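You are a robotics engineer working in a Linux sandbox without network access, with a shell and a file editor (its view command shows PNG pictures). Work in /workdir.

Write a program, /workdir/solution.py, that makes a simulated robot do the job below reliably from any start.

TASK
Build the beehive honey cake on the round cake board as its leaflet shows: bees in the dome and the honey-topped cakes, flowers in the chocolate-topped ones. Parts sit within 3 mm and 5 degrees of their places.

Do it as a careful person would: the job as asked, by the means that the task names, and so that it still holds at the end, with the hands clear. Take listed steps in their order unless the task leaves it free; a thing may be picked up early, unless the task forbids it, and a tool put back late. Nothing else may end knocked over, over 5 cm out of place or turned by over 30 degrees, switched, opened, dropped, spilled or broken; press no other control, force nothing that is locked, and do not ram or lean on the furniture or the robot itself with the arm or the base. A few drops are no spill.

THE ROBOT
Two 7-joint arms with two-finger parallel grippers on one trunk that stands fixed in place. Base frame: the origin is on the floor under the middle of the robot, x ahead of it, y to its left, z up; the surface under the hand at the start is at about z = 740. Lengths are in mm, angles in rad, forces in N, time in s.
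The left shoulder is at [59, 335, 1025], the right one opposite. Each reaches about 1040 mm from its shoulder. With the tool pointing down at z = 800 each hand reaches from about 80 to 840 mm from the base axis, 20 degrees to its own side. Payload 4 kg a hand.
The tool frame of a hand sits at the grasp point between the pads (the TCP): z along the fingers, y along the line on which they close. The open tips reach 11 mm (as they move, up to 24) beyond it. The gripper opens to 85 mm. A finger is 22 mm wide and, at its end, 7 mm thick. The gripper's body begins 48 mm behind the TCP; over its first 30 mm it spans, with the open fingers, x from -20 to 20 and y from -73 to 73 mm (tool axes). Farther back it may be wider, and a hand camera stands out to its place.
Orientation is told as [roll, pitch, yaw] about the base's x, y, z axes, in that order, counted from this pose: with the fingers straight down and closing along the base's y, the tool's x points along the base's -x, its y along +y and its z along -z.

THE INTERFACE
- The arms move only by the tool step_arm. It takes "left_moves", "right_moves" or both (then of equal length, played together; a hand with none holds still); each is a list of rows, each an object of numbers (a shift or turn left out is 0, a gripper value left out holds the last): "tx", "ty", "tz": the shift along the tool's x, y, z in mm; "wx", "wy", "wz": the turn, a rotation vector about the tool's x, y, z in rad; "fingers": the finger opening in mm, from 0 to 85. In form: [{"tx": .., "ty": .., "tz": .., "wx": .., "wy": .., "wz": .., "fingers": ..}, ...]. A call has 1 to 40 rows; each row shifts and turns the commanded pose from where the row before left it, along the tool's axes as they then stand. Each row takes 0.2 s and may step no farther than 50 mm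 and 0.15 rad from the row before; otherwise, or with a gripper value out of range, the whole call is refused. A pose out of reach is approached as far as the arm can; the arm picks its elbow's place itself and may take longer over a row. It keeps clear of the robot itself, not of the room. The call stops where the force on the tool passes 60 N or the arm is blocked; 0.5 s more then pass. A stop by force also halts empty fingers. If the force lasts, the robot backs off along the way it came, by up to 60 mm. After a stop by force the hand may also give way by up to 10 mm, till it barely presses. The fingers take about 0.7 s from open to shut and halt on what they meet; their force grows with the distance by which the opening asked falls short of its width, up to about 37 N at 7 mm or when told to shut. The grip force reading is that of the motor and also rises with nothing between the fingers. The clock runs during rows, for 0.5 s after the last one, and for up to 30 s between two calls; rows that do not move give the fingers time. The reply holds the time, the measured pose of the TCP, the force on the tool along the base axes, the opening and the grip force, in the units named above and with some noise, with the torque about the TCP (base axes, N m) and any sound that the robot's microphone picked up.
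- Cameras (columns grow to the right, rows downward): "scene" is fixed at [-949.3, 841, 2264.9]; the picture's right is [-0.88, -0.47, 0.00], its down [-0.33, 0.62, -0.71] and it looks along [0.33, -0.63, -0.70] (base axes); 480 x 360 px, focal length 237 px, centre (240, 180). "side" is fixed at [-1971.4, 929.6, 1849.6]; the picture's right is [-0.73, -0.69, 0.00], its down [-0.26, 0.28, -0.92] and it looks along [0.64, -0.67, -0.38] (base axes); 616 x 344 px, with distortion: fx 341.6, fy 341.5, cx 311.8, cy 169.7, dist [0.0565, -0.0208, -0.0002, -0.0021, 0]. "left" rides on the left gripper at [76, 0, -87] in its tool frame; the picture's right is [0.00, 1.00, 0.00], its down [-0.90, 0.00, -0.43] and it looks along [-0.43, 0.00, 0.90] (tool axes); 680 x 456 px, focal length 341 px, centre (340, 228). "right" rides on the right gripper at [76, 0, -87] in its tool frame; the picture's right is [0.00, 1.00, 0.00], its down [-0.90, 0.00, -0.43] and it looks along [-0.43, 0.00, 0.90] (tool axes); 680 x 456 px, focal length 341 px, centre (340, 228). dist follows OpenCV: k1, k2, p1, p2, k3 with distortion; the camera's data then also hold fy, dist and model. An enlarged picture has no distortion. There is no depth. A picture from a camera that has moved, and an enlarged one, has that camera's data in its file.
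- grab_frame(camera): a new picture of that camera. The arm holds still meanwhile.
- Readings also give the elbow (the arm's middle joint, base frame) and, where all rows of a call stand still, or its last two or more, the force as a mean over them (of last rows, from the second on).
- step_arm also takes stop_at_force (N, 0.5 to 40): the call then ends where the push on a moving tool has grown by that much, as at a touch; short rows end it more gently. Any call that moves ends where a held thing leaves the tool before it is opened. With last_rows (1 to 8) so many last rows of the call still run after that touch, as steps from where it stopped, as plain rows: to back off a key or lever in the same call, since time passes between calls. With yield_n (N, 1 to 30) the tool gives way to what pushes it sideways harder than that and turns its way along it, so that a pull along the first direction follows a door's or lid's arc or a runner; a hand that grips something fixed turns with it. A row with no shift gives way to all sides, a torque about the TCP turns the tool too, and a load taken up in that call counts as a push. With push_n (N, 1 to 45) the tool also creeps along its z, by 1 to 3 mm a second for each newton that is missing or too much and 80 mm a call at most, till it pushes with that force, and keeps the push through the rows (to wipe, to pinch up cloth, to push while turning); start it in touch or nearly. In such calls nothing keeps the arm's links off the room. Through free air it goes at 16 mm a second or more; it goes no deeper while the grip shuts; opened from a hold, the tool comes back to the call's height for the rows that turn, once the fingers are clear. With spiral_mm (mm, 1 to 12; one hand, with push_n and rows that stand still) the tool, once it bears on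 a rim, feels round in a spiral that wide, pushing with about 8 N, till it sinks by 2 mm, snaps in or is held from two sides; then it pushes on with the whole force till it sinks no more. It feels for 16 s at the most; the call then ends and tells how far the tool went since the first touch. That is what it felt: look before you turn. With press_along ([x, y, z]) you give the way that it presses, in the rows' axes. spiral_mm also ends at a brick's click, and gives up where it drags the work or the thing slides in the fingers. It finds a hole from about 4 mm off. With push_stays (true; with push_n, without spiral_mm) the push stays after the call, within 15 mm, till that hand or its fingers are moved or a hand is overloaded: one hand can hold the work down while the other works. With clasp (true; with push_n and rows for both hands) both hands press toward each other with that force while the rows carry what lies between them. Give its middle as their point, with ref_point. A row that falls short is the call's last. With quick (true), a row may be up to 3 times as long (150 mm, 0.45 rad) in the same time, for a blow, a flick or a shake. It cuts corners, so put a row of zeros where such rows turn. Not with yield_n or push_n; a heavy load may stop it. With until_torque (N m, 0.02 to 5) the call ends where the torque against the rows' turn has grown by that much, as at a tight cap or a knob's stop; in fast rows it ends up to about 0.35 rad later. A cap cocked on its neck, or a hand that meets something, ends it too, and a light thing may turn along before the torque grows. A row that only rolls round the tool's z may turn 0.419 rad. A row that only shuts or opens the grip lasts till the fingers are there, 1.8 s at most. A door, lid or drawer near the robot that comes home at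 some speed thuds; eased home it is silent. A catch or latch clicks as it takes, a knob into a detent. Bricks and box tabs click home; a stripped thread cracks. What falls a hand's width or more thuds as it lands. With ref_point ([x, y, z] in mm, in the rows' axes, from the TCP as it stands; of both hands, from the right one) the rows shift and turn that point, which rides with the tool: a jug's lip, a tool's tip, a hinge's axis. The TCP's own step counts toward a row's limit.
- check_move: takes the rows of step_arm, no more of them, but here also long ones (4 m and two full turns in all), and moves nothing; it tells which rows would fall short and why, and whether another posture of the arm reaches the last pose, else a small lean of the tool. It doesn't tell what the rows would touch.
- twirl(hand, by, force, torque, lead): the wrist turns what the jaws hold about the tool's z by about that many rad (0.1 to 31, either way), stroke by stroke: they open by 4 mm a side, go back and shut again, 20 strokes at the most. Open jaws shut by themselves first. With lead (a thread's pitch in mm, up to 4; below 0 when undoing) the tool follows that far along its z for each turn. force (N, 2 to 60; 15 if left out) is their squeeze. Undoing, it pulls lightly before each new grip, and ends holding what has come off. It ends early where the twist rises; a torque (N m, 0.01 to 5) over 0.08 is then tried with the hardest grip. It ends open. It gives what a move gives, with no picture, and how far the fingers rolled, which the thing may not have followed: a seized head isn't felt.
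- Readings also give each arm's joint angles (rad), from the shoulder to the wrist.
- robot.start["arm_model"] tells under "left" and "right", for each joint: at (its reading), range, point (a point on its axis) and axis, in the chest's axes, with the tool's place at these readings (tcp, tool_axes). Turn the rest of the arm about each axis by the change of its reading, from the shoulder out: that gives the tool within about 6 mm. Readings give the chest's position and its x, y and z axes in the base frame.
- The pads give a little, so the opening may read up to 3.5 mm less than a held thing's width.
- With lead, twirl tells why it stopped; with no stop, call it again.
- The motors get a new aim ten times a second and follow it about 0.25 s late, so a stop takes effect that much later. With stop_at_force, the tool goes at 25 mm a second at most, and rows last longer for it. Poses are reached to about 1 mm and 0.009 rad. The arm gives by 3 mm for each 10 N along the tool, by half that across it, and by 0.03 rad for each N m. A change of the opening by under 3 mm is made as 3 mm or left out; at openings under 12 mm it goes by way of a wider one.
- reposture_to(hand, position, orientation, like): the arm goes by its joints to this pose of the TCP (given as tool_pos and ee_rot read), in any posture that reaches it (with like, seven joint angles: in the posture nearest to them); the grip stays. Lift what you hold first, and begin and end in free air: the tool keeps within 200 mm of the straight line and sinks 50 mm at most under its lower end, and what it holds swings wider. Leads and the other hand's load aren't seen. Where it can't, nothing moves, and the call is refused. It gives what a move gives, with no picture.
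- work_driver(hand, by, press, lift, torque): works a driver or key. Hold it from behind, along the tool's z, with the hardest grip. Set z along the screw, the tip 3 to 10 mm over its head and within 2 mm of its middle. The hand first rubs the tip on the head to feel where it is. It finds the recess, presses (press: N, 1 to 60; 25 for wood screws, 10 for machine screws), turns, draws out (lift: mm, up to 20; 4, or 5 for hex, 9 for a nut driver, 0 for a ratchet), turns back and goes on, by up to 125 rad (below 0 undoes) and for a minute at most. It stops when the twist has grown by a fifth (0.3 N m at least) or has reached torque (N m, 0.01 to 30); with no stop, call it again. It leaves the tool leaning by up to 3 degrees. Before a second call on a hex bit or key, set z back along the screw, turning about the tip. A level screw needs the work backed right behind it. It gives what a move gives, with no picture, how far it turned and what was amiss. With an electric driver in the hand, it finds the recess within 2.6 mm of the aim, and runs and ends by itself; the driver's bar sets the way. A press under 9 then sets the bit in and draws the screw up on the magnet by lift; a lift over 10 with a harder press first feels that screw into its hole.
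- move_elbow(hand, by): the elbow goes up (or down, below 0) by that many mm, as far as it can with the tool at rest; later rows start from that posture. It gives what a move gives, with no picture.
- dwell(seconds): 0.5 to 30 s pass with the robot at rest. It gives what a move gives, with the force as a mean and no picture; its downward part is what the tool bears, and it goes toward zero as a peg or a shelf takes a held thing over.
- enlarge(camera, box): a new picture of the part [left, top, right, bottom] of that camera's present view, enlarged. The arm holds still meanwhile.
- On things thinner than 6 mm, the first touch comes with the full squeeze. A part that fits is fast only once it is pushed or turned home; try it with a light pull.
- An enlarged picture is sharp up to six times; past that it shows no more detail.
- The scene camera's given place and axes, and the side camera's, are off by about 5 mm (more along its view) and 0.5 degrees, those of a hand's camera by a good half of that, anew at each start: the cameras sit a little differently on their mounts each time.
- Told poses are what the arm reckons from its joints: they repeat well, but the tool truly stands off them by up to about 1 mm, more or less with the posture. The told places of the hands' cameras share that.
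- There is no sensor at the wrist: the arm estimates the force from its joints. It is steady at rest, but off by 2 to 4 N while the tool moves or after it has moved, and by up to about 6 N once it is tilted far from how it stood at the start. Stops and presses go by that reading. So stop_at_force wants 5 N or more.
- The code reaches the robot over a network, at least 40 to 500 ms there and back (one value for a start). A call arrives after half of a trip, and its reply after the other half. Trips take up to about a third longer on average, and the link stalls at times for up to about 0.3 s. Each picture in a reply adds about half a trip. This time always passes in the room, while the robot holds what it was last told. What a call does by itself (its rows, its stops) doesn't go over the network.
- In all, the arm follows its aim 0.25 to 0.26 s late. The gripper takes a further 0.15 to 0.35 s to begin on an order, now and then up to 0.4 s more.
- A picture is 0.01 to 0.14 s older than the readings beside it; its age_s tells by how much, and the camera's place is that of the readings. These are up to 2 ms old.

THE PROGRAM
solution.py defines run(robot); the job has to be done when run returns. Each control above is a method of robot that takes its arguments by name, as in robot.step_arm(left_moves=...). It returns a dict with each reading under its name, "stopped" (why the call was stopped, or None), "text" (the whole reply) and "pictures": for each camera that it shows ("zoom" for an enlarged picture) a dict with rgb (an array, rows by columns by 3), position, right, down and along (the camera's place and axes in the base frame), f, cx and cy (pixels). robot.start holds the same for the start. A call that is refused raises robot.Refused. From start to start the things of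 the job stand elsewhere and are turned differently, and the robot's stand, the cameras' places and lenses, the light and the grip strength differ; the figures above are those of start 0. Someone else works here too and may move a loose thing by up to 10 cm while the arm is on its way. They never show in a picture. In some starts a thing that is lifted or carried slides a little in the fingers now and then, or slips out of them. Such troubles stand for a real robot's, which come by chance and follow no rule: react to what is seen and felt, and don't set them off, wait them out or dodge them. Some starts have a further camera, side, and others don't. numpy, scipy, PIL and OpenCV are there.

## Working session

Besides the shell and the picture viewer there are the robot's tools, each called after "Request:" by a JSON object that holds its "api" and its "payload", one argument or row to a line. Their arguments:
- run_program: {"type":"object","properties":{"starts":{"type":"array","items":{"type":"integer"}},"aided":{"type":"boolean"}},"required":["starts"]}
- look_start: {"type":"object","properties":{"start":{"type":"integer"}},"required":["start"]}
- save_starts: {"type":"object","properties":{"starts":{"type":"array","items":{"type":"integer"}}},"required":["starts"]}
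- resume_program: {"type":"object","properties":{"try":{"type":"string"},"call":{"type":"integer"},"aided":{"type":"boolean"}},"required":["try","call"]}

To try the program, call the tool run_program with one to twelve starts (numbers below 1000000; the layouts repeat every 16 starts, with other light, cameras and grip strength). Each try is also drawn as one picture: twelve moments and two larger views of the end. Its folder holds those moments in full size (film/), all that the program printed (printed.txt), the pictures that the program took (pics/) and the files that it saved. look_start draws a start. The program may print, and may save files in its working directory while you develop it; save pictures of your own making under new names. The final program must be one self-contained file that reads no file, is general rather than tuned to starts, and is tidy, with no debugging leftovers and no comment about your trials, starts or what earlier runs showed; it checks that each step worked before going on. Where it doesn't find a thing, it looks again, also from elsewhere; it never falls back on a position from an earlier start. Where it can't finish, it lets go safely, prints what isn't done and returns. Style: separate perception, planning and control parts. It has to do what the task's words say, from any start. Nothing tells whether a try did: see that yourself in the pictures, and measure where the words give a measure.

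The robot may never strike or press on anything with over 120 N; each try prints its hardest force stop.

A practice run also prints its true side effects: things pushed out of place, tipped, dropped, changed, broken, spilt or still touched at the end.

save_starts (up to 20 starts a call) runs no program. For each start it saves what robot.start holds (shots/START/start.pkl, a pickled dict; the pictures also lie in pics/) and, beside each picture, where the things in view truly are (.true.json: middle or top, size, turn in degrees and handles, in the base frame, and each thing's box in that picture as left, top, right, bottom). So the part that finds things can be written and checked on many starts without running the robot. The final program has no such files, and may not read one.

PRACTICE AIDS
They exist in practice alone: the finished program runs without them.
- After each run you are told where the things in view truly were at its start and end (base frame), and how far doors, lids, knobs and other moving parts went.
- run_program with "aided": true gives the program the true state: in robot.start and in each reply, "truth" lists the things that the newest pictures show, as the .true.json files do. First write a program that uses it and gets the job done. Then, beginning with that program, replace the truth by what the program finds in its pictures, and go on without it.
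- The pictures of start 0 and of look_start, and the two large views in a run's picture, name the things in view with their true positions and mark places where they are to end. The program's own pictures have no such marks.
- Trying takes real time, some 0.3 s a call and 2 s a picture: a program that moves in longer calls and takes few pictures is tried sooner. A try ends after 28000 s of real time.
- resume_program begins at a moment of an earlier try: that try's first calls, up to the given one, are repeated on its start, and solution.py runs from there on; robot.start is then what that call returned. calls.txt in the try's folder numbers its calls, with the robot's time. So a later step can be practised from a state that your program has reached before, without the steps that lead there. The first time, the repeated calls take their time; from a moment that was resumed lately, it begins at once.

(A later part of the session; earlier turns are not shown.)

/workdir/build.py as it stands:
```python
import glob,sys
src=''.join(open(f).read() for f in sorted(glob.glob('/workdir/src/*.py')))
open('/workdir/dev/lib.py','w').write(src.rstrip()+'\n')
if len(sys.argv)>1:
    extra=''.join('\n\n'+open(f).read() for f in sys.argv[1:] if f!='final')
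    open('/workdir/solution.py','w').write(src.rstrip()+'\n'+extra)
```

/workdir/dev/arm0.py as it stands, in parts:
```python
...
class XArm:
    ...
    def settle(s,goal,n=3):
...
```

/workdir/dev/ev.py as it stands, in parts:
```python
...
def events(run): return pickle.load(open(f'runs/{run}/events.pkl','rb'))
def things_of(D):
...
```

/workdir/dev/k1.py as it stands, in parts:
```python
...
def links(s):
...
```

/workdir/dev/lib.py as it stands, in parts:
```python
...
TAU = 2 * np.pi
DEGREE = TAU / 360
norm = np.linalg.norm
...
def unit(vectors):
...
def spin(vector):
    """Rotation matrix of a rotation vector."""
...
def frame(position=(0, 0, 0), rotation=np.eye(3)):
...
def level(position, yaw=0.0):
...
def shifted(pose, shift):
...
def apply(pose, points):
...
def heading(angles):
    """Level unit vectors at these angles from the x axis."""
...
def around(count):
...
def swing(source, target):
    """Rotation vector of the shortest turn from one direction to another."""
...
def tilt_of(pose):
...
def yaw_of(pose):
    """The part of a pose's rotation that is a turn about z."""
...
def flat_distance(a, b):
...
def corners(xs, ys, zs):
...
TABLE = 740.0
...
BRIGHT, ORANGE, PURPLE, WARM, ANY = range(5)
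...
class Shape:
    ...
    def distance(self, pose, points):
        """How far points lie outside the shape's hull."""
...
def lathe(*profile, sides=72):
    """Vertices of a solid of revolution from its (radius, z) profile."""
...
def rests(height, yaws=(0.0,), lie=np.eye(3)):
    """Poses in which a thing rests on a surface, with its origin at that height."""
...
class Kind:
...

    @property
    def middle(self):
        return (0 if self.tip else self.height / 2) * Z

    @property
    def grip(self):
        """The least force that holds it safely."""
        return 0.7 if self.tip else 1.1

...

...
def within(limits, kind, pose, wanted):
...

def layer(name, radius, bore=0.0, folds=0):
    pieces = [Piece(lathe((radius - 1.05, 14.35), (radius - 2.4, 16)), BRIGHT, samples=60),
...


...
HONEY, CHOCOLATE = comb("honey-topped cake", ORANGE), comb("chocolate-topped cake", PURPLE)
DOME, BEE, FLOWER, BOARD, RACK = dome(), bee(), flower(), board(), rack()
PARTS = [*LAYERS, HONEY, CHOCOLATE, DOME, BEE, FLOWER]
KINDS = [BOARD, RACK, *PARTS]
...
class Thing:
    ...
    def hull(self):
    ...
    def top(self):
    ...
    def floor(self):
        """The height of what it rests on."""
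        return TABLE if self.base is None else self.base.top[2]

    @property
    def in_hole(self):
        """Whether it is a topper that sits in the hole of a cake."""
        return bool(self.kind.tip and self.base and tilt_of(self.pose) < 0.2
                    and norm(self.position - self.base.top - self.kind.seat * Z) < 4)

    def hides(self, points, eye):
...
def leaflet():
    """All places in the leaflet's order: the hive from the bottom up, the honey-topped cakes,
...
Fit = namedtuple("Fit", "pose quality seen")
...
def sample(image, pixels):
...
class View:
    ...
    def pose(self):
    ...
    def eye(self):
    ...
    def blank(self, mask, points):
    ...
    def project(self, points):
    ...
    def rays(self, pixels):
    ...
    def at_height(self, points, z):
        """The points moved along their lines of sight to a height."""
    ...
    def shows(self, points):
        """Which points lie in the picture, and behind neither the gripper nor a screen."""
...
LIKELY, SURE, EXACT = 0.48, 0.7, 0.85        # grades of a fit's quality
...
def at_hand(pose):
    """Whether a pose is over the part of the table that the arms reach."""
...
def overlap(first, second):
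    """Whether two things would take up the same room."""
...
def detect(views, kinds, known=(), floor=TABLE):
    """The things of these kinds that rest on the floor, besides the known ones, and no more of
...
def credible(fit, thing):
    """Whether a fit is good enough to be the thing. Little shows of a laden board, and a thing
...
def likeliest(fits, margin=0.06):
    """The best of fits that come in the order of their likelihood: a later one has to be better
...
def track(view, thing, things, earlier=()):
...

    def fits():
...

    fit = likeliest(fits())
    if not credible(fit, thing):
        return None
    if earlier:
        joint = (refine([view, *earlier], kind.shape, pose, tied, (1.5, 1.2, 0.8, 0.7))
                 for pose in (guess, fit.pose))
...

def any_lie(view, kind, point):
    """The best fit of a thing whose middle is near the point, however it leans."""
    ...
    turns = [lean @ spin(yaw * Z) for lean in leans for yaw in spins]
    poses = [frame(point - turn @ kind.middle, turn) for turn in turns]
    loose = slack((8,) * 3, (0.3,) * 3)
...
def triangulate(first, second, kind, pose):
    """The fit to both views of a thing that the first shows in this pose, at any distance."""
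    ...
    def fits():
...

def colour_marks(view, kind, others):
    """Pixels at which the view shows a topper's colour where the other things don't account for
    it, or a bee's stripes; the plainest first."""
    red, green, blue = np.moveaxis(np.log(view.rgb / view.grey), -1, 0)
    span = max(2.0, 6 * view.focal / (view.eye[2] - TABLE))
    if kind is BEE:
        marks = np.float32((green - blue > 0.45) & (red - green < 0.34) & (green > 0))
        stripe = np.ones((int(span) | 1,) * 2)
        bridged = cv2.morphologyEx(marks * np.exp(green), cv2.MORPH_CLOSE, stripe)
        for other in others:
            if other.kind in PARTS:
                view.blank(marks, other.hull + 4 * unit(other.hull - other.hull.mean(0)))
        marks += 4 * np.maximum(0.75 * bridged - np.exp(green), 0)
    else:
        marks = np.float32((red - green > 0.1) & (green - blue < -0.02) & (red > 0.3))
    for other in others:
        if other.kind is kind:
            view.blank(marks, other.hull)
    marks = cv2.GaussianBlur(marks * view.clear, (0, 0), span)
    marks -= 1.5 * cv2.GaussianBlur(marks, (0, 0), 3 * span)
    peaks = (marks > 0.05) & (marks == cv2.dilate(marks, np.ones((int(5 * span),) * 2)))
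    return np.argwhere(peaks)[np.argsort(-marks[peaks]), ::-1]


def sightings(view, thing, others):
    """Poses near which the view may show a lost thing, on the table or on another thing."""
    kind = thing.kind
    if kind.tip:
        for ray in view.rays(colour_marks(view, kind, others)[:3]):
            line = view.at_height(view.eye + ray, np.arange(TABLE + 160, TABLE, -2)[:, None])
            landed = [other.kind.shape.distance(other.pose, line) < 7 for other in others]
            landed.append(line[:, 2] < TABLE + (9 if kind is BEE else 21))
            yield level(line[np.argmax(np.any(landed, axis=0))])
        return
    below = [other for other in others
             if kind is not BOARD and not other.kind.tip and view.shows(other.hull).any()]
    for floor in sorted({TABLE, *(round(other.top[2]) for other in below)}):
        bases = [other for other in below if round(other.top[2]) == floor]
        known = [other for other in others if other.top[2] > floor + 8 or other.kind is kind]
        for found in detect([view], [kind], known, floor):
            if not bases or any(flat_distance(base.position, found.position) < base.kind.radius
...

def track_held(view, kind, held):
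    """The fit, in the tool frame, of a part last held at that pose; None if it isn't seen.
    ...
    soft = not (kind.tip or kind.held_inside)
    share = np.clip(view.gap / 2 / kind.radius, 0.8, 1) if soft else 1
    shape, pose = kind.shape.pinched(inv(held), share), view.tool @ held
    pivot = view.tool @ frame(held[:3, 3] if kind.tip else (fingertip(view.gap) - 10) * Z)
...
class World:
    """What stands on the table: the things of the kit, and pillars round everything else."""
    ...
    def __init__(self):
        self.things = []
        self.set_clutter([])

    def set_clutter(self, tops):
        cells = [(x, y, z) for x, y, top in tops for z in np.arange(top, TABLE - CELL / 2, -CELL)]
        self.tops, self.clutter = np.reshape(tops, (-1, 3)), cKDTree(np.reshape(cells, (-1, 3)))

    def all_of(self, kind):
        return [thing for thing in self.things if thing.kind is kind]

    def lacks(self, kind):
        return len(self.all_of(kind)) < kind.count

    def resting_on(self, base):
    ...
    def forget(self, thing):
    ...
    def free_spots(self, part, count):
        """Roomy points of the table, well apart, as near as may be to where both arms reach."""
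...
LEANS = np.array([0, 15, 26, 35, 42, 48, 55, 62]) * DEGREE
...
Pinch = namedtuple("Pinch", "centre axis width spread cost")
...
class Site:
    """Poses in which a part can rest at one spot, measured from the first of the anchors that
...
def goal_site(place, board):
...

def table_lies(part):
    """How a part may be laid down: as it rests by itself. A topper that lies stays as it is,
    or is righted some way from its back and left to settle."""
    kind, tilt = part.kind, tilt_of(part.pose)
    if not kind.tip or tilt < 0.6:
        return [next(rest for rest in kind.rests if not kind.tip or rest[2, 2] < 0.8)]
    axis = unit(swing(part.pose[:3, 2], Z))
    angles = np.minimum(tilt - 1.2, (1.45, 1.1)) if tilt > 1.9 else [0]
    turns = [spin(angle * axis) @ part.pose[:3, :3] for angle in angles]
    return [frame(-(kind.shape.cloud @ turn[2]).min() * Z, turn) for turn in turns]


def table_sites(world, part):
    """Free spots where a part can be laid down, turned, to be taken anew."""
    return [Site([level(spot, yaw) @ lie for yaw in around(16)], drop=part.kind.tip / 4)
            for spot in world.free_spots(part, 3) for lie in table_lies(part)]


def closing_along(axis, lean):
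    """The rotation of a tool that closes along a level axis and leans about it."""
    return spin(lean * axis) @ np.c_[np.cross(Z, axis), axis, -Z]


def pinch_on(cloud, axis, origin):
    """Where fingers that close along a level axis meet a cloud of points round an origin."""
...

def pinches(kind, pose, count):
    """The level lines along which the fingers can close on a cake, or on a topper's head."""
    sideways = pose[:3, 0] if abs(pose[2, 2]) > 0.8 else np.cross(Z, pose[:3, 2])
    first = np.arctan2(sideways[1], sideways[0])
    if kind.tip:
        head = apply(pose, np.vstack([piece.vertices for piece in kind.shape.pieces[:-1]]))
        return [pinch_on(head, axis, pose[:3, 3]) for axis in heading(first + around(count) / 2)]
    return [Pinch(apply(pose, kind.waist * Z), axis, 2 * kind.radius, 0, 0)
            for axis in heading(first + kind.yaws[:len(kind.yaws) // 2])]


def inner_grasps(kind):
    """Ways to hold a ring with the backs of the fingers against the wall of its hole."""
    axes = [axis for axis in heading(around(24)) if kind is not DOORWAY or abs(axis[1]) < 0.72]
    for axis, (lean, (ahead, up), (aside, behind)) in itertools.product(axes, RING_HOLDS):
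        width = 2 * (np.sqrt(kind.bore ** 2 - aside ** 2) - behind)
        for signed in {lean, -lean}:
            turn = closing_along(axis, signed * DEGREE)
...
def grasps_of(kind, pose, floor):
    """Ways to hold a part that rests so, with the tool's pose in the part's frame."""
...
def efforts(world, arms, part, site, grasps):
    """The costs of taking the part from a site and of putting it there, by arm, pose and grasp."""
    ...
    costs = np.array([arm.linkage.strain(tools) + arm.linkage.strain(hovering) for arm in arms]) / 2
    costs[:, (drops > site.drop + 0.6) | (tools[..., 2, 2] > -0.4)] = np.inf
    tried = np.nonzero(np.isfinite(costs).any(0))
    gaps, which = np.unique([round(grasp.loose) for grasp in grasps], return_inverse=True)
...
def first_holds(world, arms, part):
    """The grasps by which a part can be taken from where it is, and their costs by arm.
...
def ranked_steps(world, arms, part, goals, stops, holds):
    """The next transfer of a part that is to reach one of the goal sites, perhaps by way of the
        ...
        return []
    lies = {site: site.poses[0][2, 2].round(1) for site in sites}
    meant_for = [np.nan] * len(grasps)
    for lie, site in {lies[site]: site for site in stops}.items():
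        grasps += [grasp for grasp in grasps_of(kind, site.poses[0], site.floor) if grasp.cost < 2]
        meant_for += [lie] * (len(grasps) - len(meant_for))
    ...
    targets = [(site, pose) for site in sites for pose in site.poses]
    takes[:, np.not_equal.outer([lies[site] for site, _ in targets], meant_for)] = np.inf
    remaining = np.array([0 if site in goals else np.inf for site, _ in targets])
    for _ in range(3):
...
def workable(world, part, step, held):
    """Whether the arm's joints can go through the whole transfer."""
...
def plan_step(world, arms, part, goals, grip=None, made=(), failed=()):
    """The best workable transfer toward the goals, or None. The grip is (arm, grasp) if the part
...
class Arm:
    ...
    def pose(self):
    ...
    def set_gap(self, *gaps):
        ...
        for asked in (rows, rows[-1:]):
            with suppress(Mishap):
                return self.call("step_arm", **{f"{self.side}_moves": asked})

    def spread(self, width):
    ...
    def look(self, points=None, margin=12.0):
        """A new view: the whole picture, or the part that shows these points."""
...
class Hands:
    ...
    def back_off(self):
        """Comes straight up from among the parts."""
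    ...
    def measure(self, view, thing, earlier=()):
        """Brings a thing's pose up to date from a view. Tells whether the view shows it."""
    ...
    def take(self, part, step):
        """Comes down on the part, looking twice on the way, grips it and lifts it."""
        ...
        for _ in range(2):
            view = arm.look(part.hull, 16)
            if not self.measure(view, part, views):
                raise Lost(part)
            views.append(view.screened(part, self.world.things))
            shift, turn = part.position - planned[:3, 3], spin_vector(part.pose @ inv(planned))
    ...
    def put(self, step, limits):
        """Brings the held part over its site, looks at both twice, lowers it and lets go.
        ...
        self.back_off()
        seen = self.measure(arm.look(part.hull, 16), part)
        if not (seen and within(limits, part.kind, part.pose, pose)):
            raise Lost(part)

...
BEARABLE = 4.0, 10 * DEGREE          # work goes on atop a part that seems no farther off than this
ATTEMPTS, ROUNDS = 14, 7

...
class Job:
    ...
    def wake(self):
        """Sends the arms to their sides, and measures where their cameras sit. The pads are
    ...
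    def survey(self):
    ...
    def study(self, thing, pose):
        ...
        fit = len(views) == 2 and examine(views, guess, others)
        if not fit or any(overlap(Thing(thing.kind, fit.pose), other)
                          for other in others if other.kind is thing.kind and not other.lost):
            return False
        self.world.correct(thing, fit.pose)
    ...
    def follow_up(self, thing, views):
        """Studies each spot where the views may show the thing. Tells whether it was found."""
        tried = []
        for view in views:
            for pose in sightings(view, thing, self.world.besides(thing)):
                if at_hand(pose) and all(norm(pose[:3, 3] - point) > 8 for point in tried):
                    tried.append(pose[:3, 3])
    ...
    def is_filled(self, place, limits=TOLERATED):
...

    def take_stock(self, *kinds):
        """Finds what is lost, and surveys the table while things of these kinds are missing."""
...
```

```bash
cd /workdir; export OMP_NUM_THREADS=1; cat dev/v.py; cat > dev/h1.py <<'E'
from dev.ev import *
import collections
out=collections.defaultdict(list)
for run in sys.argv[1:]:
    R=Run(run)
    for e in events(run):
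        if e['ev']!='track' or e['i'] is None or not e['fit']: continue
        k=KINDS[e['things'][e['i']][0]]
        if k not in(HONEY,CHOCOLATE,DOME) or any(KINDS[t[0]].tip and t[2] is not None for t in e['things']): continue
        v=R[e['pic']];P=apply(e['fit'][0],lathe(*((r,k.height-.5) for r in range(1,7)),sides=12))
        b=np.log(sample(v.tones,v.project(P)[None])[0,:,BRIGHT]);out[k.name].append((round(float(b.std()),3),run[4:],e['pic'],round(float(v.shows(P).mean()),1)))
for k,o in out.items(): o.sort();print(k,len(o),o[:5],o[len(o)//2])
E
python3 -m dev.h1 033_start2{09,12,13,14,16} 032_start{96,97,98,99,100,101,102,108,110}
```

```text
import pickle,json,time,glob,sys,os
from dev.lib import *
import dev.lib as lib
from dev.mont import montage
np.set_printoptions(precision=2,suppress=True,linewidth=170)
def ld(n,run):
    d=pickle.load(open(f'/workdir/runs/{run}/{n if isinstance(n,str) else "p%03d"%n}.pkl','rb'))
    if 'png' in d['pic']: d['pic']['rgb']=cv2.imdecode(d['pic']['png'],1)
    return d
def toolpose(r,h): return frame(r[h+'_tool_pos'],Rotation.from_euler('xyz',r[h+'_ee_rot']).as_matrix()@np.diag([-1.,1,-1]))
class Run:
    def __init__(s,run):
        s.run=run;s.n=len(glob.glob(f'/workdir/runs/{run}/p[0-9]*.pkl'));s.cam={}
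        for i in(0,1):
            d=ld(i,run);s.cam[d['side']]=Camera(d['pic'],toolpose(d['r'],d['side']))
        f=f'/workdir/runs/{run}/mounts.pkl'
        if os.path.exists(f):
            s.told={h:c.mount for h,c in s.cam.items()}
            for h,m in pickle.load(open(f,'rb')).items(): s.cam[h].mount=m
    def __getitem__(s,i):
        d=ld(i,s.run);h=d['side'];v=View(d['pic'],s.cam[h],toolpose(d['r'],h),d['r'][h+'_finger_gap']);v.side=h;v.i=i
        t=d['truth'] or [];v.truth=t['things'] if isinstance(t,dict) else t;return v
def draw(view,items,gamma=.8):
    im=np.ascontiguousarray((255*np.clip(view.rgb[...,::-1]/255,0,1)**gamma).astype(np.uint8))
    cs,_=cv2.findContours(view.clear.astype(np.uint8),cv2.RETR_LIST,cv2.CHAIN_APPROX_NONE);cv2.drawContours(im,cs,-1,(120,60,60),1)
    for it in items:
        shape,pose=it[:2]
        _,px,n,t,_=view.trace(shape,pose)
        for p,k in zip(px,t): cv2.circle(im,(int(p[0]*8),int(p[1]*8)),12 if view.focal>400 else 5,[(255,0,0),(255,0,255),(0,200,0),(0,255,255),(0,0,255)][k],-1,cv2.LINE_AA,3)
        if len(it)>2 and len(px): cv2.putText(im,it[2],tuple(np.clip(px.min(0).astype(int),12,600).tolist()),0,.5,(0,255,0),1,cv2.LINE_AA)
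    if hasattr(view,'i'): cv2.putText(im,str(view.i),(5,445),0,1,(0,255,0),2)
    return im
def fs(f): return '%s yaw %.1f tilt %.1f q %.2f seen %.2f'%(f.pose[:3,3],np.degrees(yaw_of(f.pose)),np.degrees(tilt_of(f.pose)),f.quality,f.seen)
M0=frame((76,0,-87),np.array([[0,1,0],[-.9021,0,-.4315],[-.4315,0,.9021]]).T)
def oldview(n,run,h='right',gap=85.,_c={}):
    if not _c: _c.update(Run('008_start0').cam)
    d=ld(n,run);p=d['pic'];T=frame(p['position'],Rotation.from_matrix(np.c_[p['right'],p['down'],p['along']]).as_matrix())@inv(M0)
    return View(p,_c[h],shifted(T,[0,1.8,.7] if h=='right' else [0,1.3,1]),d.get('gap',gap))
dome 72 [(0.436, 'start216', 134, 1.0), (0.436, 'start97', 149, 1.0), (0.446, 'start102', 130, 1.0), (0.454, 'start209', 153, 1.0), (0.461, 'start213', 95, 1.0)] (0.588, 'start96', 86, 1.0)
honey-topped cake 186 [(0.202, 'start212', 128, 1.0), (0.314, 'start102', 88, 1.0), (0.361, 'start100', 126, 1.0), (0.37, 'start108', 94, 1.0), (0.374, 'start212', 127, 1.0)] (0.812, 'start99', 88, 1.0)
chocolate-topped cake 139 [(0.167, 'start102', 108, 1.0), (0.224, 'start102', 107, 1.0), (0.247, 'start212', 116, 1.0), (0.252, 'start209', 125, 1.0), (0.272, 'start216', 107, 1.0)] (0.631, 'start98', 103, 1.0)
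```

```bash
cd /workdir; export OMP_NUM_THREADS=1; cat > /tmp/e2.py <<'E'
from dev.sub import *
# kit
sub('10','''    @property
    def shows_yaw(self):''','''    @property
    def tumbles(self):
        """Whether it is a cake small enough to fall on its side or its head."""
        return not self.tip and self.radius < 25

    @property
    def shows_yaw(self):''')
sub('10','''def layer(name, radius''','''def upended(kind, pose):
    """The pose of a cake with its top and its bottom exchanged."""
    return pose @ frame(kind.height * Z, spin(TAU / 2 * Y))


def layer(name, radius''')
# perception
between('27','def any_lie(view, kind, point):','''    poses = [frame(point - turn''','''def shows_no_hole(view, kind, pose):
    """Whether the view shows a blank face where a small cake in this pose would have its hole."""
    face = apply(pose, lathe(*((radius, kind.height - 0.5) for radius in range(1, 7)), sides=12))
    return (kind.tumbles and unit(view.eye - face[0]) @ pose[:3, 2] > 0.2 and view.shows(face).all()
            and np.log(sample(view.tones, view.project(face)[None])[..., BRIGHT]).std() < 0.1)


def any_lie(view, kind, point):
    """The best fit of a thing whose middle is near the point, however it leans."""
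    spacing, most = (0.5, 2.7) if kind.tip else (0.2, 0.7)
    tilts = [*np.arange(0, most, spacing), *((TAU / 4, TAU / 2) if kind.tumbles else ())]
    spins = around(round(12 / kind.folds)) / kind.folds if kind.shows_yaw else [0]
    turns = [spin(way * Z) @ spin(tilt * Y) @ spin((yaw - way * (not kind.tumbles)) * Z)
             for tilt in tilts for way in around(max(1, round(TAU * np.sin(tilt) / spacing)))
             for yaw in spins]
''')
sub('27','''    fit = likeliest(fits())
    return fit if credible(fit, thing) else None
''','''    fit = likeliest(fits())
    if any(shows_no_hole(view, kind, fit.pose) for view in views):
        fit = triangulate(*views, kind, upended(kind, fit.pose))
    return fit if credible(fit, thing) else None
''')
between('27','def colour_marks(','def track_held(','''def colour_marks(view, kind, others):
    """Pixels at which the view shows a small part's colour where the other things don't account
    for it, or a bee's stripes; the plainest first."""
    red, green, blue = np.moveaxis(np.log(view.rgb / view.grey), -1, 0)
    span = max(2.0, 0.52 * kind.radius * view.focal / (view.eye[2] - TABLE))
    if kind is BEE:
        marks = np.float32((green - blue > 0.45) & (red - green < 0.34) & (green > 0))
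        stripe = np.ones((int(span) | 1,) * 2)
        bridged = cv2.morphologyEx(marks * np.exp(green), cv2.MORPH_CLOSE, stripe)
        for other in others:
            if other.kind in PARTS:
                view.blank(marks, other.hull + 4 * unit(other.hull - other.hull.mean(0)))
        marks += 4 * np.maximum(0.75 * bridged - np.exp(green), 0)
    elif kind is FLOWER:
        marks = np.float32((red - green > 0.1) & (green - blue < -0.02) & (red > 0.3))
    else:
        marks = np.float32((red - green > 0.1) & (green - blue > 0.3) & (red > -0.1))
    for other in others:
        if other.kind is kind or kind.tumbles and other.kind is not BOARD:
            view.blank(marks, other.hull)
    marks = cv2.GaussianBlur(marks * view.clear, (0, 0), span)
    marks -= 1.5 * cv2.GaussianBlur(marks, (0, 0), 3 * span)
    peaks = (marks > 0.05) & (marks == cv2.dilate(marks, np.ones((int(5 * span),) * 2)))
    return np.argwhere(peaks)[np.argsort(-marks[peaks]), ::-1]


def standing_sightings(view, thing, others):
    """Poses in which the view may show a thing upright, on the table or on another thing."""
    kind = thing.kind
    below = [other for other in others
             if kind is not BOARD and not other.kind.tip and view.shows(other.hull).any()]
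    for floor in sorted({TABLE, *(round(other.top[2]) for other in below)}):
        bases = [other for other in below if round(other.top[2]) == floor]
        known = [other for other in others if other.top[2] > floor + 8 or other.kind is kind]
        for found in detect([view], [kind], known, floor):
            if not bases or any(flat_distance(base.position, found.position) < base.kind.radius
                                for base in bases):
                yield found.pose if kind.shows_yaw else level(found.position, yaw_of(thing.pose))


def sightings(view, thing, others):
    """Poses near which the view may show a lost thing, however it has fallen."""
    kind = thing.kind
    if not kind.tip:
        yield from standing_sightings(view, thing, others)
    if kind.tip or kind.tumbles:
        for ray in view.rays(colour_marks(view, kind, others)[:3]):
            line = view.at_height(view.eye + ray, np.arange(TABLE + 160, TABLE, -2)[:, None])
            landed = [other.kind.shape.distance(other.pose, line) < (7 if kind.tip else 19)
                      for other in others]
            landed.append(line[:, 2] < TABLE + {BEE: 9, DOME: 11}.get(kind, 21))
            point = line[np.argmax(np.any(landed, axis=0))]
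            fit = Fit(level(point), 1, 1) if kind.tip else any_lie(view, kind, point)
            if fit.quality > LIKELY:
                yield fit.pose


''')
sub('27','''    share = np.clip(view.gap / 2 / kind.radius, 0.8, 1) if soft else 1
''','''    width = max(2 * kind.radius, np.ptp(kind.shape.cloud @ held[1, :3]))
    share = np.clip(view.gap / width, 0.8, 1) if soft else 1
''')
# planning
between('34','def table_lies(part):','def closing_along(','''def table_lies(part):
    """How a part may be laid down: as it rests by itself. A topper that lies stays as it is.
    What is on its head is righted some way and left to settle."""
    kind, tilt = part.kind, tilt_of(part.pose)
    if tilt < (0.6 if kind.tip else 1.9):
        return [next(rest for rest in kind.rests if not kind.tip or rest[2, 2] < 0.8)]
    if kind.tip:
        axis = unit(swing(part.pose[:3, 2], Z))
        angles = np.minimum(tilt - 1.2, (1.45, 1.1)) if tilt > 1.9 else [0]
        turns = [spin(angle * axis) @ part.pose[:3, :3] for angle in angles]
    else:
        lean = TAU / 2 - 2 * LEANS[-1] if kind is DOME else TAU / 4
        turns = [spin(lean * Y) @ spin(yaw * Z) for yaw in around(6)]
    return [frame(-(kind.shape.cloud @ turn[2]).min() * Z, turn) for turn in turns]


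def table_sites(world, part):
    """Free spots where a part can be laid down, turned, to be taken anew."""
    drop = 30 if part.kind is DOME and tilt_of(part.pose) > 1.9 else part.kind.tip / 4
    return [Site([level(spot, yaw) @ lie for yaw in around(16)], drop=drop)
            for spot in world.free_spots(part, 3) for lie in table_lies(part)]


''')
between('34','def pinches(kind, pose, count):','def inner_grasps(','''def pinches(kind, pose, count):
    """The level lines along which the fingers can close on a topper's head, or on a cake:
    across its flats if it stands, else across its corners."""
    sideways = pose[:3, 0] if abs(pose[2, 2]) > 0.8 else np.cross(Z, pose[:3, 2])
    first = np.arctan2(sideways[1], sideways[0])
    if kind.tip:
        head = apply(pose, np.vstack([piece.vertices for piece in kind.shape.pieces[:-1]]))
        return [pinch_on(head, axis, pose[:3, 3]) for axis in heading(first + around(count) / 2)]
    centre, yaws = apply(pose, kind.waist * Z), kind.yaws[:len(kind.yaws) // 2]
    if pose[2, 2] > 0.8:
        return [Pinch(centre, axis, 2 * kind.radius, 0, 0) for axis in heading(first + yaws)]
    width = 2 * kind.radius / (np.cos(TAU / 12) if kind.shows_yaw else 1)
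    return [Pinch(centre, unit(axis * (1, 1, 0)), width, 0, 0)
            for axis in heading(yaws + TAU / 4) @ pose[:3, :3].T if abs(axis[2]) < 0.3]


''')
sub('34','''    lies = {site: site.poses[0][2, 2].round(1) for site in sites}
    meant_for = [np.nan] * len(grasps)
    for lie, site in {lies[site]: site for site in stops}.items():
''','''    meant_for = [None] * len(grasps)
    for lie, site in {site.lie: site for site in stops}.items():
''')
sub('34','''    takes[:, np.not_equal.outer([lies[site] for site, _ in targets], meant_for)] = np.inf
''','''    lies = [site.lie for site, _ in targets]
    takes[:, [[lie != meant for meant in meant_for] for lie in lies]] = np.inf
''')
sub('34','''        return TABLE if self.base is None else self.base.top[2]

''','''        return TABLE if self.base is None else self.base.top[2]

    @property
    def lie(self):
        """Which way is up here, in the part's frame."""
        return tuple(self.poses[0][2, :3].round(1).tolist())

''')
# control
sub('44','''        seen = self.measure(arm.look(part.hull, 16), part)
        if not (seen and within(limits, part.kind, part.pose, pose)):
''','''        view = arm.look(part.hull, 16)
        if (not self.measure(view, part) or not within(limits, part.kind, part.pose, pose)
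                or shows_no_hole(view, part.kind, part.pose)):
''')
# job
sub('50','ATTEMPTS, ROUNDS = 14, 7','ATTEMPTS, ROUNDS = 14, 8')
between('50','    def take_stock(self, *kinds):','''            else:
                with suppress(Mishap):
                    self.inspect()''','''    def attend(self, place):
        """Finds what is lost and fills the place if it is open, after a survey if the board or
        a part of its kind is missing. Tells whether the place is filled."""
        with suppress(Mishap):
            self.recover()
        if self.is_filled(place):
            return True
        if self.world.lacks(BOARD) or self.world.lacks(place.kind):
            self.survey()
        return self.fill(place)

    def build(self):
        """Fills the places in their order, then checks them all; what is amiss is done again."""
        self.wake()
        for _ in range(ROUNDS):
''')
sub('50','''            else:
                with suppress(Mishap):
                    self.inspect()''','''            if all(map(self.attend, self.places)):
                with suppress(Mishap):
                    self.inspect()''')
E
PYTHONPATH=. python3 /tmp/e2.py && python3 build.py && awk 'length>100' src/*.py
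cat > dev/t15.py <<'E'
from dev.ev import *
from dev.p1 import FA,links,desc
run='033_start211';R=Run(run);ck=sorted(glob.glob(f'runs/{run}/ck*.pkl'),key=lambda f:int(f.split('ck')[-1][:-4]))
S=pickle.load(open(ck[-2],'rb'));W=World();W.things=things_of(S['things']);W.clutter=cKDTree(S['cells'])
if len(sys.argv)>1:
  W2=things_of(pickle.load(open(ck[-1],'rb'))['things'])
  for i in [*range(126,131),*range(136,168,2)]:
    t0=time.time();print(i,[(p[:3,3].round().tolist(),p[:3,2].round(1).tolist()) for p in sightings(R[i],Thing(CHOCOLATE,np.eye(4)),W.things if i<131 else W2)],'%.1f'%(time.time()-t0))
d,L=links(0);arms=[FA(h,L[h]) for h in L];P=leaflet()
for pl,i in zip(P,S['parts']): pl.part=None if i is None else W.things[i]
rng=np.random.default_rng(1)
for kind,pl,tilt in((CHOCOLATE,P[12],TAU/4),(CHOCOLATE,P[12],TAU/2),(DOME,P[6],TAU/2)):
  if kind is DOME: W.things.remove(pl.part)
  for xy in((399,-218),(760,-220),(600,330),(900,-300)):
    turn=spin(rng.uniform(0,TAU)*Z)@spin(tilt*Y);part=Thing(kind,frame((*xy,TABLE-(kind.shape.cloud@turn[2]).min()),turn));W.things.append(part);txt=[]
    for k in range(5):
        t0=time.time();g=goal_site(pl,W.all_of(BOARD)[0]);st=plan_step(W,arms,part,[g])
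        if not st: txt.append('NONE');break
        txt.append('%s %.1f %s > %s t%.0f %s %.0fs'%(st.arm.side[0],st.cost,desc(part.pose@st.grasp.tool),'goal' if st.site is g else 'table',np.degrees(tilt_of(st.pose)),desc(st.pose@st.grasp.tool),time.time()-t0));part.pose=st.pose
        if st.site is g: break
    W.things.remove(part);print(kind.name[:5],xy,turn[:,2].round(1),' | '.join(txt))
E
python3 -m dev.t15 1
```

```text
126 [([414.0, -213.0, 761.0], [-0.9, -0.4, 0.1])] 4.6
127 [([413.0, -213.0, 759.0], [-0.9, -0.4, 0.0])] 10.3
128 [] 5.1
129 [([415.0, -212.0, 758.0], [-0.9, -0.4, 0.0])] 2.5
130 [([414.0, -212.0, 761.0], [-0.9, -0.4, 0.0])] 2.2
136 [([515.0, -619.0, 764.0], [1.0, 0.0, 0.2]), ([414.0, -212.0, 763.0], [-0.9, -0.4, 0.0])] 3.8
138 [([413.0, -212.0, 762.0], [-0.9, -0.4, 0.0])] 2.4
140 [([652.0, 76.0, 792.0], [0.0, 0.0, 1.0]), ([705.0, -88.0, 797.0], [-0.0, -0.2, -1.0]), ([540.0, -601.0, 749.0], [-0.4, -0.3, 0.8]), ([460.0, -604.0, 743.0], [0.0, -0.8, 0.7])] 10.6
142 [([558.0, -928.0, 743.0], [-0.0, -0.8, 0.7])] 9.7
144 [([409.0, -208.0, 759.0], [-0.9, -0.4, 0.0]), ([572.0, -99.0, 779.0], [0.6, 0.7, 0.4]), ([397.0, -626.0, 758.0], [-1.0, -0.1, -0.1])] 3.5
146 [([727.0, -54.0, 792.0], [0.0, 0.0, 1.0]), ([345.0, -594.0, 745.0], [0.0, -0.6, 0.8]), ([588.0, -63.0, 785.0], [-0.8, -0.6, -0.0])] 8.9
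148 [([734.0, -51.0, 792.0], [0.0, 0.0, 1.0]), ([714.0, -75.0, 776.0], [0.6, -0.8, -0.0]), ([701.0, -79.0, 776.0], [-0.6, 0.8, 0.1])] 10.2
150 [([599.0, -122.0, 788.0], [0.4, 0.8, 0.3]), ([700.0, -117.0, 789.0], [-0.1, 1.0, -0.2]), ([552.0, -795.0, 761.0], [-0.8, 0.5, 0.3])] 5.4
152 [([537.0, 649.0, 760.0], [1.0, -0.0, 0.1]), ([536.0, 548.0, 764.0], [1.0, 0.0, 0.1]), ([-99.0, -139.0, 761.0], [-0.4, -0.8, -0.3])] 2.0
154 [([413.0, -216.0, 758.0], [-0.9, -0.4, 0.0])] 1.4
156 [([868.0, -49.0, 740.0], [0.0, 0.0, 1.0]), ([728.0, -34.0, 792.0], [0.0, 0.0, 1.0]), ([683.0, 581.0, 760.0], [1.0, -0.1, -0.0])] 10.4
158 [([654.0, 110.0, 792.0], [0.0, 0.0, 1.0]), ([611.0, 538.0, 764.0], [1.0, 0.0, -0.0]), ([589.0, 116.0, 785.0], [1.0, -0.2, -0.1]), ([685.0, 506.0, 769.0], [1.0, 0.0, 0.1])] 10.0
160 [([735.0, 529.0, 759.0], [-0.9, 0.4, -0.0])] 6.5
162 [([655.0, 94.0, 792.0], [0.0, 0.0, 1.0]), ([413.0, -213.0, 761.0], [-0.9, -0.4, 0.0]), ([709.0, -61.0, 800.0], [-0.9, -0.4, 0.0])] 9.2
164 [([869.0, -51.0, 740.0], [0.0, 0.0, 1.0]), ([742.0, 20.0, 790.0], [-0.0, -1.0, 0.1])] 10.7
166 [([622.0, 644.0, 779.0], [0.0, -0.0, -1.0])] 6.7
choco (399, -218) [-1.  -0.1  0. ] l 6.9 lean 35 az    4 camv > table t0 lean 55 az   45 cam^ 0s | l 0.4 lean  0 az  -45 cam- > goal t0 lean  0 az -120 cam- 0s
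choco (760, -220) [ 1.  -0.3  0. ] NONE
choco (600, 330) [0.6 0.8 0. ] NONE
choco (900, -300) [ 0.9 -0.3  0. ] NONE
choco (399, -218) [-0.  0. -1.] NONE
choco (760, -220) [-0.  0. -1.] NONE
choco (600, 330) [ 0. -0. -1.] NONE
choco (900, -300) [-0.  0. -1.] NONE
dome (399, -218) [-0. -0. -1.] NONE
dome (760, -220) [ 0.  0. -1.] NONE
dome (600, 330) [ 0. -0. -1.] NONE
dome (900, -300) [-0. -0. -1.] NONE
```

```bash
cd /workdir; export OMP_NUM_THREADS=1; cat > /tmp/e3.py <<'E'
from dev.sub import *
between('34','def table_lies(part):','def closing_along(','''def table_lies(part):
    """How a part may be laid down: as it rests by itself, or as it lies. What is on its head
    may be righted some way and left to settle."""
    kind, tilt, turns = part.kind, tilt_of(part.pose), [part.pose[:3, :3]]
    if tilt < 0.6:
        return [next(rest for rest in kind.rests if not kind.tip or rest[2, 2] < 0.8)]
    if tilt > 1.9 and kind.tip:
        axis = unit(swing(part.pose[:3, 2], Z))
        turns = [spin(angle * axis) @ turns[0] for angle in np.minimum(tilt - 1.2, (1.45, 1.1))]
    elif tilt > 1.9:
        left = TAU / 2 - 2 * LEANS[-1] if kind is DOME else TAU / 4
        turns += [spin(left * Y) @ spin(yaw * Z) for yaw in around(6)]
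    if not kind.tip:
        turns.append(np.eye(3))
    return [frame(-(kind.shape.cloud @ turn[2]).min() * Z, turn) for turn in turns]


def table_sites(world, part):
    """Free spots where a part can be laid down, turned, to be taken anew."""
    return [Site([level(spot, yaw) @ lie for yaw in around(16)],
                 drop=30 if part.kind is DOME and abs(lie[2, 2]) < 0.8 else part.kind.tip / 4)
            for spot in world.free_spots(part, 3) for lie in table_lies(part)]


''')
sub('27','''            if fit.quality > LIKELY:
                yield fit.pose''','''            if fit.quality > SURE:
                yield fit.pose''')
sub('50','''        if not fit or any(overlap(Thing(thing.kind, fit.pose), other)
                          for other in others if other.kind is thing.kind and not other.lost):
''','''        alike = [other for other in others if not other.lost
                 and (other.kind is thing.kind or other.kind.tumbles and thing.kind.tumbles)]
        if not fit or any(overlap(Thing(thing.kind, fit.pose), other) for other in alike):
''')
E
PYTHONPATH=. python3 /tmp/e3.py && python3 build.py && awk 'length>100' src/*.py; sed -i 's/^if len(sys.argv)>1:/if len(sys.argv)>1:\n  _o=lib.any_lie\n  def _a(*a): f=_o(*a);print("q%.2f"%f.quality,end=" ");return f\n  lib.any_lie=_a/' dev/t15.py; python3 -m dev.t15 1
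```

```text
q1.00 126 [([414.0, -213.0, 761.0], [-0.9, -0.4, 0.1])] 4.2
q0.86 q0.35 q0.47 127 [([413.0, -213.0, 759.0], [-0.9, -0.4, 0.0])] 10.3
128 [] 5.2
q0.94 129 [([415.0, -212.0, 758.0], [-0.9, -0.4, 0.0])] 2.8
q0.98 130 [([414.0, -212.0, 761.0], [-0.9, -0.4, 0.0])] 2.4
q0.68 q1.00 q0.37 136 [([414.0, -212.0, 763.0], [-0.9, -0.4, 0.0])] 3.7
q0.92 q0.47 138 [([413.0, -212.0, 762.0], [-0.9, -0.4, 0.0])] 2.4
q0.59 q0.65 q0.93 140 [([652.0, 76.0, 792.0], [0.0, 0.0, 1.0]), ([460.0, -604.0, 743.0], [0.0, -0.8, 0.7])] 9.8
q0.86 q0.47 q0.43 142 [([558.0, -928.0, 743.0], [-0.0, -0.8, 0.7])] 9.1
q0.88 q0.79 q0.66 144 [([409.0, -208.0, 759.0], [-0.9, -0.4, 0.0]), ([572.0, -99.0, 779.0], [0.6, 0.7, 0.4])] 3.5
q0.94 q0.50 q0.46 146 [([727.0, -54.0, 792.0], [0.0, 0.0, 1.0]), ([345.0, -594.0, 745.0], [0.0, -0.6, 0.8])] 8.2
q0.32 q0.60 q0.64 148 [([734.0, -51.0, 792.0], [0.0, 0.0, 1.0])] 9.2
q0.74 q0.56 q0.61 150 [([599.0, -122.0, 788.0], [0.4, 0.8, 0.3])] 5.6
q0.94 q1.00 q0.55 152 [([537.0, 649.0, 760.0], [1.0, -0.0, 0.1]), ([536.0, 548.0, 764.0], [1.0, 0.0, 0.1])] 2.0
q0.92 154 [([413.0, -216.0, 758.0], [-0.9, -0.4, 0.0])] 1.4
q0.43 q0.54 q0.35 156 [([868.0, -49.0, 740.0], [0.0, 0.0, 1.0]), ([728.0, -34.0, 792.0], [0.0, 0.0, 1.0])] 11.1
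q0.55 q0.49 q0.62 158 [([654.0, 110.0, 792.0], [0.0, 0.0, 1.0])] 10.6
q0.48 q0.45 q0.41 160 [] 6.6
q0.82 q0.48 q0.34 162 [([655.0, 94.0, 792.0], [0.0, 0.0, 1.0]), ([413.0, -213.0, 761.0], [-0.9, -0.4, 0.0])] 10.1
q0.55 q0.30 q0.44 164 [([869.0, -51.0, 740.0], [0.0, 0.0, 1.0])] 10.8
q0.45 q0.57 q0.46 166 [] 6.6
choco (399, -218) [-1.  -0.1  0. ] l 6.9 lean 35 az    4 camv > table t0 lean 55 az   45 cam^ 1s | l 0.4 lean  0 az  -45 cam- > goal t0 lean  0 az -120 cam- 0s
choco (760, -220) [ 1.  -0.3  0. ] r 9.1 lean 15 az  -18 cam^ > table t90 lean 15 az  -40 cam^ 1s | r 5.6 lean 35 az  140 camv > table t0 lean 55 az  -23 cam^ 1s | l 0.5 lean  0 az  -53 cam- > goal t0 lean  0 az -120 cam- 0s
choco (600, 330) [0.6 0.8 0. ] l 8.7 lean  0 az   52 cam- > table t90 lean  0 az  -61 cam- 1s | r 5.6 lean 35 az  119 camv > table t0 lean 55 az  -23 cam^ 1s | l 0.5 lean  0 az  -53 cam- > goal t0 lean  0 az -120 cam- 0s
choco (900, -300) [ 0.9 -0.3  0. ] NONE
choco (399, -218) [-0.  0. -1.] l 10.7 lean 55 az -128 cam^ > table t90 lean 35 az  112 camv 2s | r 5.4 lean 35 az  -68 camv > table t0 lean 55 az  -30 cam^ 1s | l 0.5 lean  0 az   -0 cam- > goal t0 lean  0 az -120 cam- 0s
choco (760, -220) [-0.  0. -1.] r 11.1 lean 48 az  -28 cam^ > table t90 lean 42 az  112 camv 2s | r 5.6 lean 35 az  -68 camv > table t0 lean 55 az  -23 cam^ 1s | l 0.5 lean  0 az  -53 cam- > goal t0 lean  0 az -120 cam- 0s
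choco (600, 330) [ 0. -0. -1.] l 11.0 lean 35 az   58 camv > table t90 lean 55 az   45 cam^ 2s | r 5.6 lean 35 az -135 camv > table t0 lean 55 az  -30 cam^ 1s | l 0.5 lean  0 az   -0 cam- > goal t0 lean  0 az -120 cam- 0s
choco (900, -300) [-0.  0. -1.] r 11.2 lean 48 az   27 cam^ > table t90 lean 42 az  112 camv 2s | r 5.5 lean 35 az  -68 camv > table t0 lean 55 az  -37 cam^ 1s | l 0.5 lean  0 az   -8 cam- > goal t0 lean  0 az -120 cam- 0s
dome (399, -218) [-0. -0. -1.] NONE
dome (760, -220) [ 0.  0. -1.] NONE
dome (600, 330) [ 0. -0. -1.] NONE
dome (900, -300) [-0. -0. -1.] NONE
```

```bash
cd /workdir; export OMP_NUM_THREADS=1; cat > /tmp/e4.py <<'E'
from dev.sub import *
between('34','def table_lies(part):','def closing_along(','''def table_lies(part):
    """How a part may be laid down: as it rests by itself, or as it lies. What is on its head is
    righted some way and left to settle; the dome so far that the hand needs room beneath it."""
    def lie(turn, lift=0.0):
        return frame((lift - (kind.shape.cloud @ turn[2]).min()) * Z, turn)

    kind, tilt, now = part.kind, tilt_of(part.pose), part.pose[:3, :3]
    if tilt < 0.6:
        return [next(rest for rest in kind.rests if not kind.tip or rest[2, 2] < 0.8)]
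    if tilt < 1.9:
        return [lie(now)] if kind.tip else [lie(now), kind.rests[0]]
    if kind.tip:
        axis = unit(swing(now[:, 2], Z))
        return [lie(spin(angle * axis) @ now) for angle in np.minimum(tilt - 1.2, (1.45, 1.1))]
    left, lift = (TAU / 2 - 2 * LEANS[-1], 26) if kind is DOME else (TAU / 4, 0)
    return [lie(now), kind.rests[0],
            *(lie(spin(left * Y) @ spin(yaw * Z), lift) for yaw in around(6))]


def table_sites(world, part):
    """Free spots where a part can be laid down, turned, to be taken anew."""
    return [Site([level(spot, yaw) @ lie for yaw in around(16)], drop=part.kind.tip / 4)
            for spot in world.free_spots(part, 3) for lie in table_lies(part)]


''')
sub('32','''        self.things = []
        self.set_clutter([])
''','''        self.things, self.furnishings = [], np.empty((0, 3))
        self.set_clutter([])
''')
sub('32','''cKDTree(np.reshape(cells, (-1, 3)))
''','''cKDTree(np.reshape(cells, (-1, 3)))
        if not self.furnishings.size:
            self.furnishings = self.tops

    def is_furnished(self, point):
        """Whether something other than the kit has stood at a point from the first."""
        return (flat_distance(self.furnishings, point) < 20).any()
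''')
sub('50','''        """Studies each spot where the views may show the thing. Tells whether it was found."""
        tried = []
''','''        """Studies each spot where the views may show the thing; what was always there is no
        fallen cake. Tells whether it was found."""
        kind, tried = thing.kind, []
''')
sub('50','''                if at_hand(pose) and all(norm(''','''                fallen = kind.tumbles and tilt_of(pose) > 2 * DEGREE
                if fallen and self.world.is_furnished(apply(pose, kind.middle)):
                    continue
                if at_hand(pose) and all(norm(''')
E
PYTHONPATH=. python3 /tmp/e4.py && python3 build.py && awk 'length>100' src/*.py; python3 -m dev.t15 | grep dome
```

```text
dome (399, -218) [-0. -0. -1.] NONE
dome (760, -220) [ 0.  0. -1.] NONE
dome (600, 330) [ 0. -0. -1.] NONE
dome (900, -300) [-0. -0. -1.] NONE
```

```bash
cd /workdir; export OMP_NUM_THREADS=1; cat > dev/t16.py <<'E'
from dev.ev import *
from dev.p1 import FA,links,desc
W=World();d,L=links(0);arms=[FA(h,L[h]) for h in L];kind=DOME
turn=spin(TAU/2*Y);part=Thing(kind,frame((600,-100,TABLE-(kind.shape.cloud@turn[2]).min()),turn));W.things.append(part)
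G,o=first_holds(W,arms,part);print(len(G),sorted({(desc(part.pose@g.tool)[:7],desc(part.pose@g.tool)[-1]) for g in G}))
for s in table_sites(W,part)[:8]:
    t,p=efforts(W,arms,part,s,G);ok=np.argwhere(np.isfinite(p+o[:,None]))
    G2=list(grasps_of(kind,s.poses[0],TABLE));t2,_=efforts(W,arms,part,s,G2)
    print(s.lie,len(ok),sorted({desc(s.poses[j]@G[g].tool) for a,j,g in ok})[:2],len(G2),np.isfinite(t2).sum())
E
python3 -m dev.t16
```

```text
243 [('lean  0', '-'), ('lean 15', '^'), ('lean 15', 'v'), ('lean 26', '^'), ('lean 26', 'v'), ('lean 35', '^'), ('lean 35', 'v'), ('lean 42', '^'), ('lean 42', 'v'), ('lean 48', '^'), ('lean 48', 'v'), ('lean 55', '^'), ('lean 62', '^')]
(-0.0, 0.0, -1.0) 3389 ['lean  0 az    0 cam-', 'lean  0 az    7 cam-'] 360 6032
(0.0, 0.0, 1.0) 0 [] 360 6000
(-0.8, 0.0, 0.6) 0 [] 90 1666
(-0.4, 0.7, 0.6) 0 [] 90 1666
(0.4, 0.7, 0.6) 0 [] 90 1666
(0.8, 0.0, 0.6) 0 [] 90 1666
(0.4, -0.7, 0.6) 0 [] 90 1666
(-0.4, -0.7, 0.6) 0 [] 90 1666
```

```bash
cd /workdir; export OMP_NUM_THREADS=1; cat >> dev/t16.py <<'E'
for s in table_sites(W,part)[2::8]:
  for up in (0,5,10,20):
    s2=Site([shifted(p,up*Z) for p in s.poses]);t,p=efforts(W,arms,part,s2,G);c=p+o[:,None];ok=np.argwhere(np.isfinite(c))
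    print(s2.poses[0][:3,3],len(ok),c.min(),sorted({desc(s2.poses[j]@G[g].tool) for a,j,g in ok})[:3])
E
python3 -m dev.t16 | tail -12
```

```text
[520.   0. 782.] 0 inf []
[520.   0. 787.] 0 inf []
[520.   0. 792.] 0 inf []
[520.   0. 802.] 0 inf []
[660. -20. 782.] 0 inf []
[660. -20. 787.] 0 inf []
[660. -20. 792.] 0 inf []
[660. -20. 802.] 0 inf []
[380.  20. 782.] 0 inf []
[380.  20. 787.] 0 inf []
[380.  20. 792.] 0 inf []
[380.  20. 802.] 0 inf []
```

```bash
cd /workdir; export OMP_NUM_THREADS=1; sed -i 's/(tools\[..., 2, 2\] > -0.4)/(tools[..., 2, 2] > -0.15)/' dev/lib.py; python3 -m dev.t16 | tail -12; python3 -m dev.t15 | grep dome
```

```text
[520.   0. 782.] 0 inf []
[520.   0. 787.] 0 inf []
[520.   0. 792.] 0 inf []
[520.   0. 802.] 0 inf []
[660. -20. 782.] 0 inf []
[660. -20. 787.] 0 inf []
[660. -20. 792.] 0 inf []
[660. -20. 802.] 0 inf []
[380.  20. 782.] 0 inf []
[380.  20. 787.] 0 inf []
[380.  20. 792.] 0 inf []
[380.  20. 802.] 0 inf []
dome (399, -218) [-0. -0. -1.] r 10.5 lean 48 az -102 camv > table t56 lean 76 az  -23 cam^ 12s | r 1.0 lean 15 az  -23 cam^ > goal t0 lean 71 az  -45 cam^ 0s
dome (760, -220) [ 0.  0. -1.] r 10.6 lean 48 az   70 camv > table t56 lean 76 az  -23 cam^ 13s | r 1.0 lean 15 az  -23 cam^ > goal t0 lean 71 az  -45 cam^ 0s
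dome (600, 330) [ 0. -0. -1.] l 10.6 lean 48 az  -89 camv > table t56 lean 76 az -113 cam^ 13s | l 1.0 lean 15 az -113 cam^ > goal t0 lean 71 az   45 cam^ 0s
dome (900, -300) [-0. -0. -1.] r 12.2 lean 48 az   29 camv > table t56 lean 77 az  -34 cam^ 13s | r 1.0 lean 15 az  -23 cam^ > goal t0 lean 71 az  -45 cam^ 0s
```

```bash
cd /workdir; export OMP_NUM_THREADS=1; cat > /tmp/e5.py <<'E'
from dev.sub import *
sub('34','''    costs[:, (drops > site.drop + 0.6) | (tools[..., 2, 2] > -0.4)] = np.inf
''','''    flattest = -0.2 if part.kind is DOME and site.lie[2] < 1 else -0.4
    costs[:, (drops > site.drop + 0.6) | (tools[..., 2, 2] > flattest)] = np.inf
''')
sub('34','2 * LEANS[-1], 26)','2 * LEANS[-1], 22)')
E
PYTHONPATH=. python3 /tmp/e5.py; python3 build.py; python3 -m dev.t15 | grep dome | cut -c1-110
cat > dev/x_tumble.py <<'E'
_wake=Job.wake
def _tumble(job):
    _wake(job);job.survey();W=job.world;H=job.hands;job.places=job.places[:13]
    def lay(part,turns,spot):
        k=part.kind
        sites=[Site([level(s,y)@frame(-(k.shape.cloud@t[2]).min()*Z,t) for y in around(16)],drop=8) for s in W.free_spots(part,spot) for t in turns]
        holds=first_holds(W,H.arms,part);st=next((s for s in ranked_steps(W,H.arms,part,sites,[],holds) if workable(W,part,s,False)),None)
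        say('TUMBLE',k.name,st and st.pose[:3,3])
        if not st: return
        with suppress(Mishap): H.take(part,st)
        for _ in range(2):
            with suppress(Mishap):
                H.back_off()
                if H.load: H.put(st,np.inf)
        with suppress(Mishap): H.back_off()
        part.pose=level((*apply(part.pose,k.middle)[:2]+(9,-6),TABLE));part.lost=True
        with suppress(Mishap): job.recover()
    side=[spin(TAU/4*X)@spin(y*Z) for y in around(6)]
    near=lambda k:sorted(W.all_of(k),key=lambda t:flat_distance(t.position,(520,0)))
    h1,h2,_=near(HONEY);c1,c2,_=near(CHOCOLATE)
    for p,n in((h1,1),(c1,2),(h2,2),(c2,1)):
        lay(p,side,4)
        if n>1 and p in W.things: lay(p,[spin(TAU/2*Y)],4)
    lay(W.all_of(DOME)[0],[spin(110*DEGREE*Y)@spin(y*Z) for y in around(6)],4)
    W.forget(h1)
Job.wake=_tumble
E
python3 build.py dev/rec.py dev/x_tumble.py dev/log.py
```

```text
dome (399, -218) [-0. -0. -1.] NONE
dome (760, -220) [ 0.  0. -1.] NONE
dome (600, 330) [ 0. -0. -1.] NONE
dome (900, -300) [-0. -0. -1.] NONE
```

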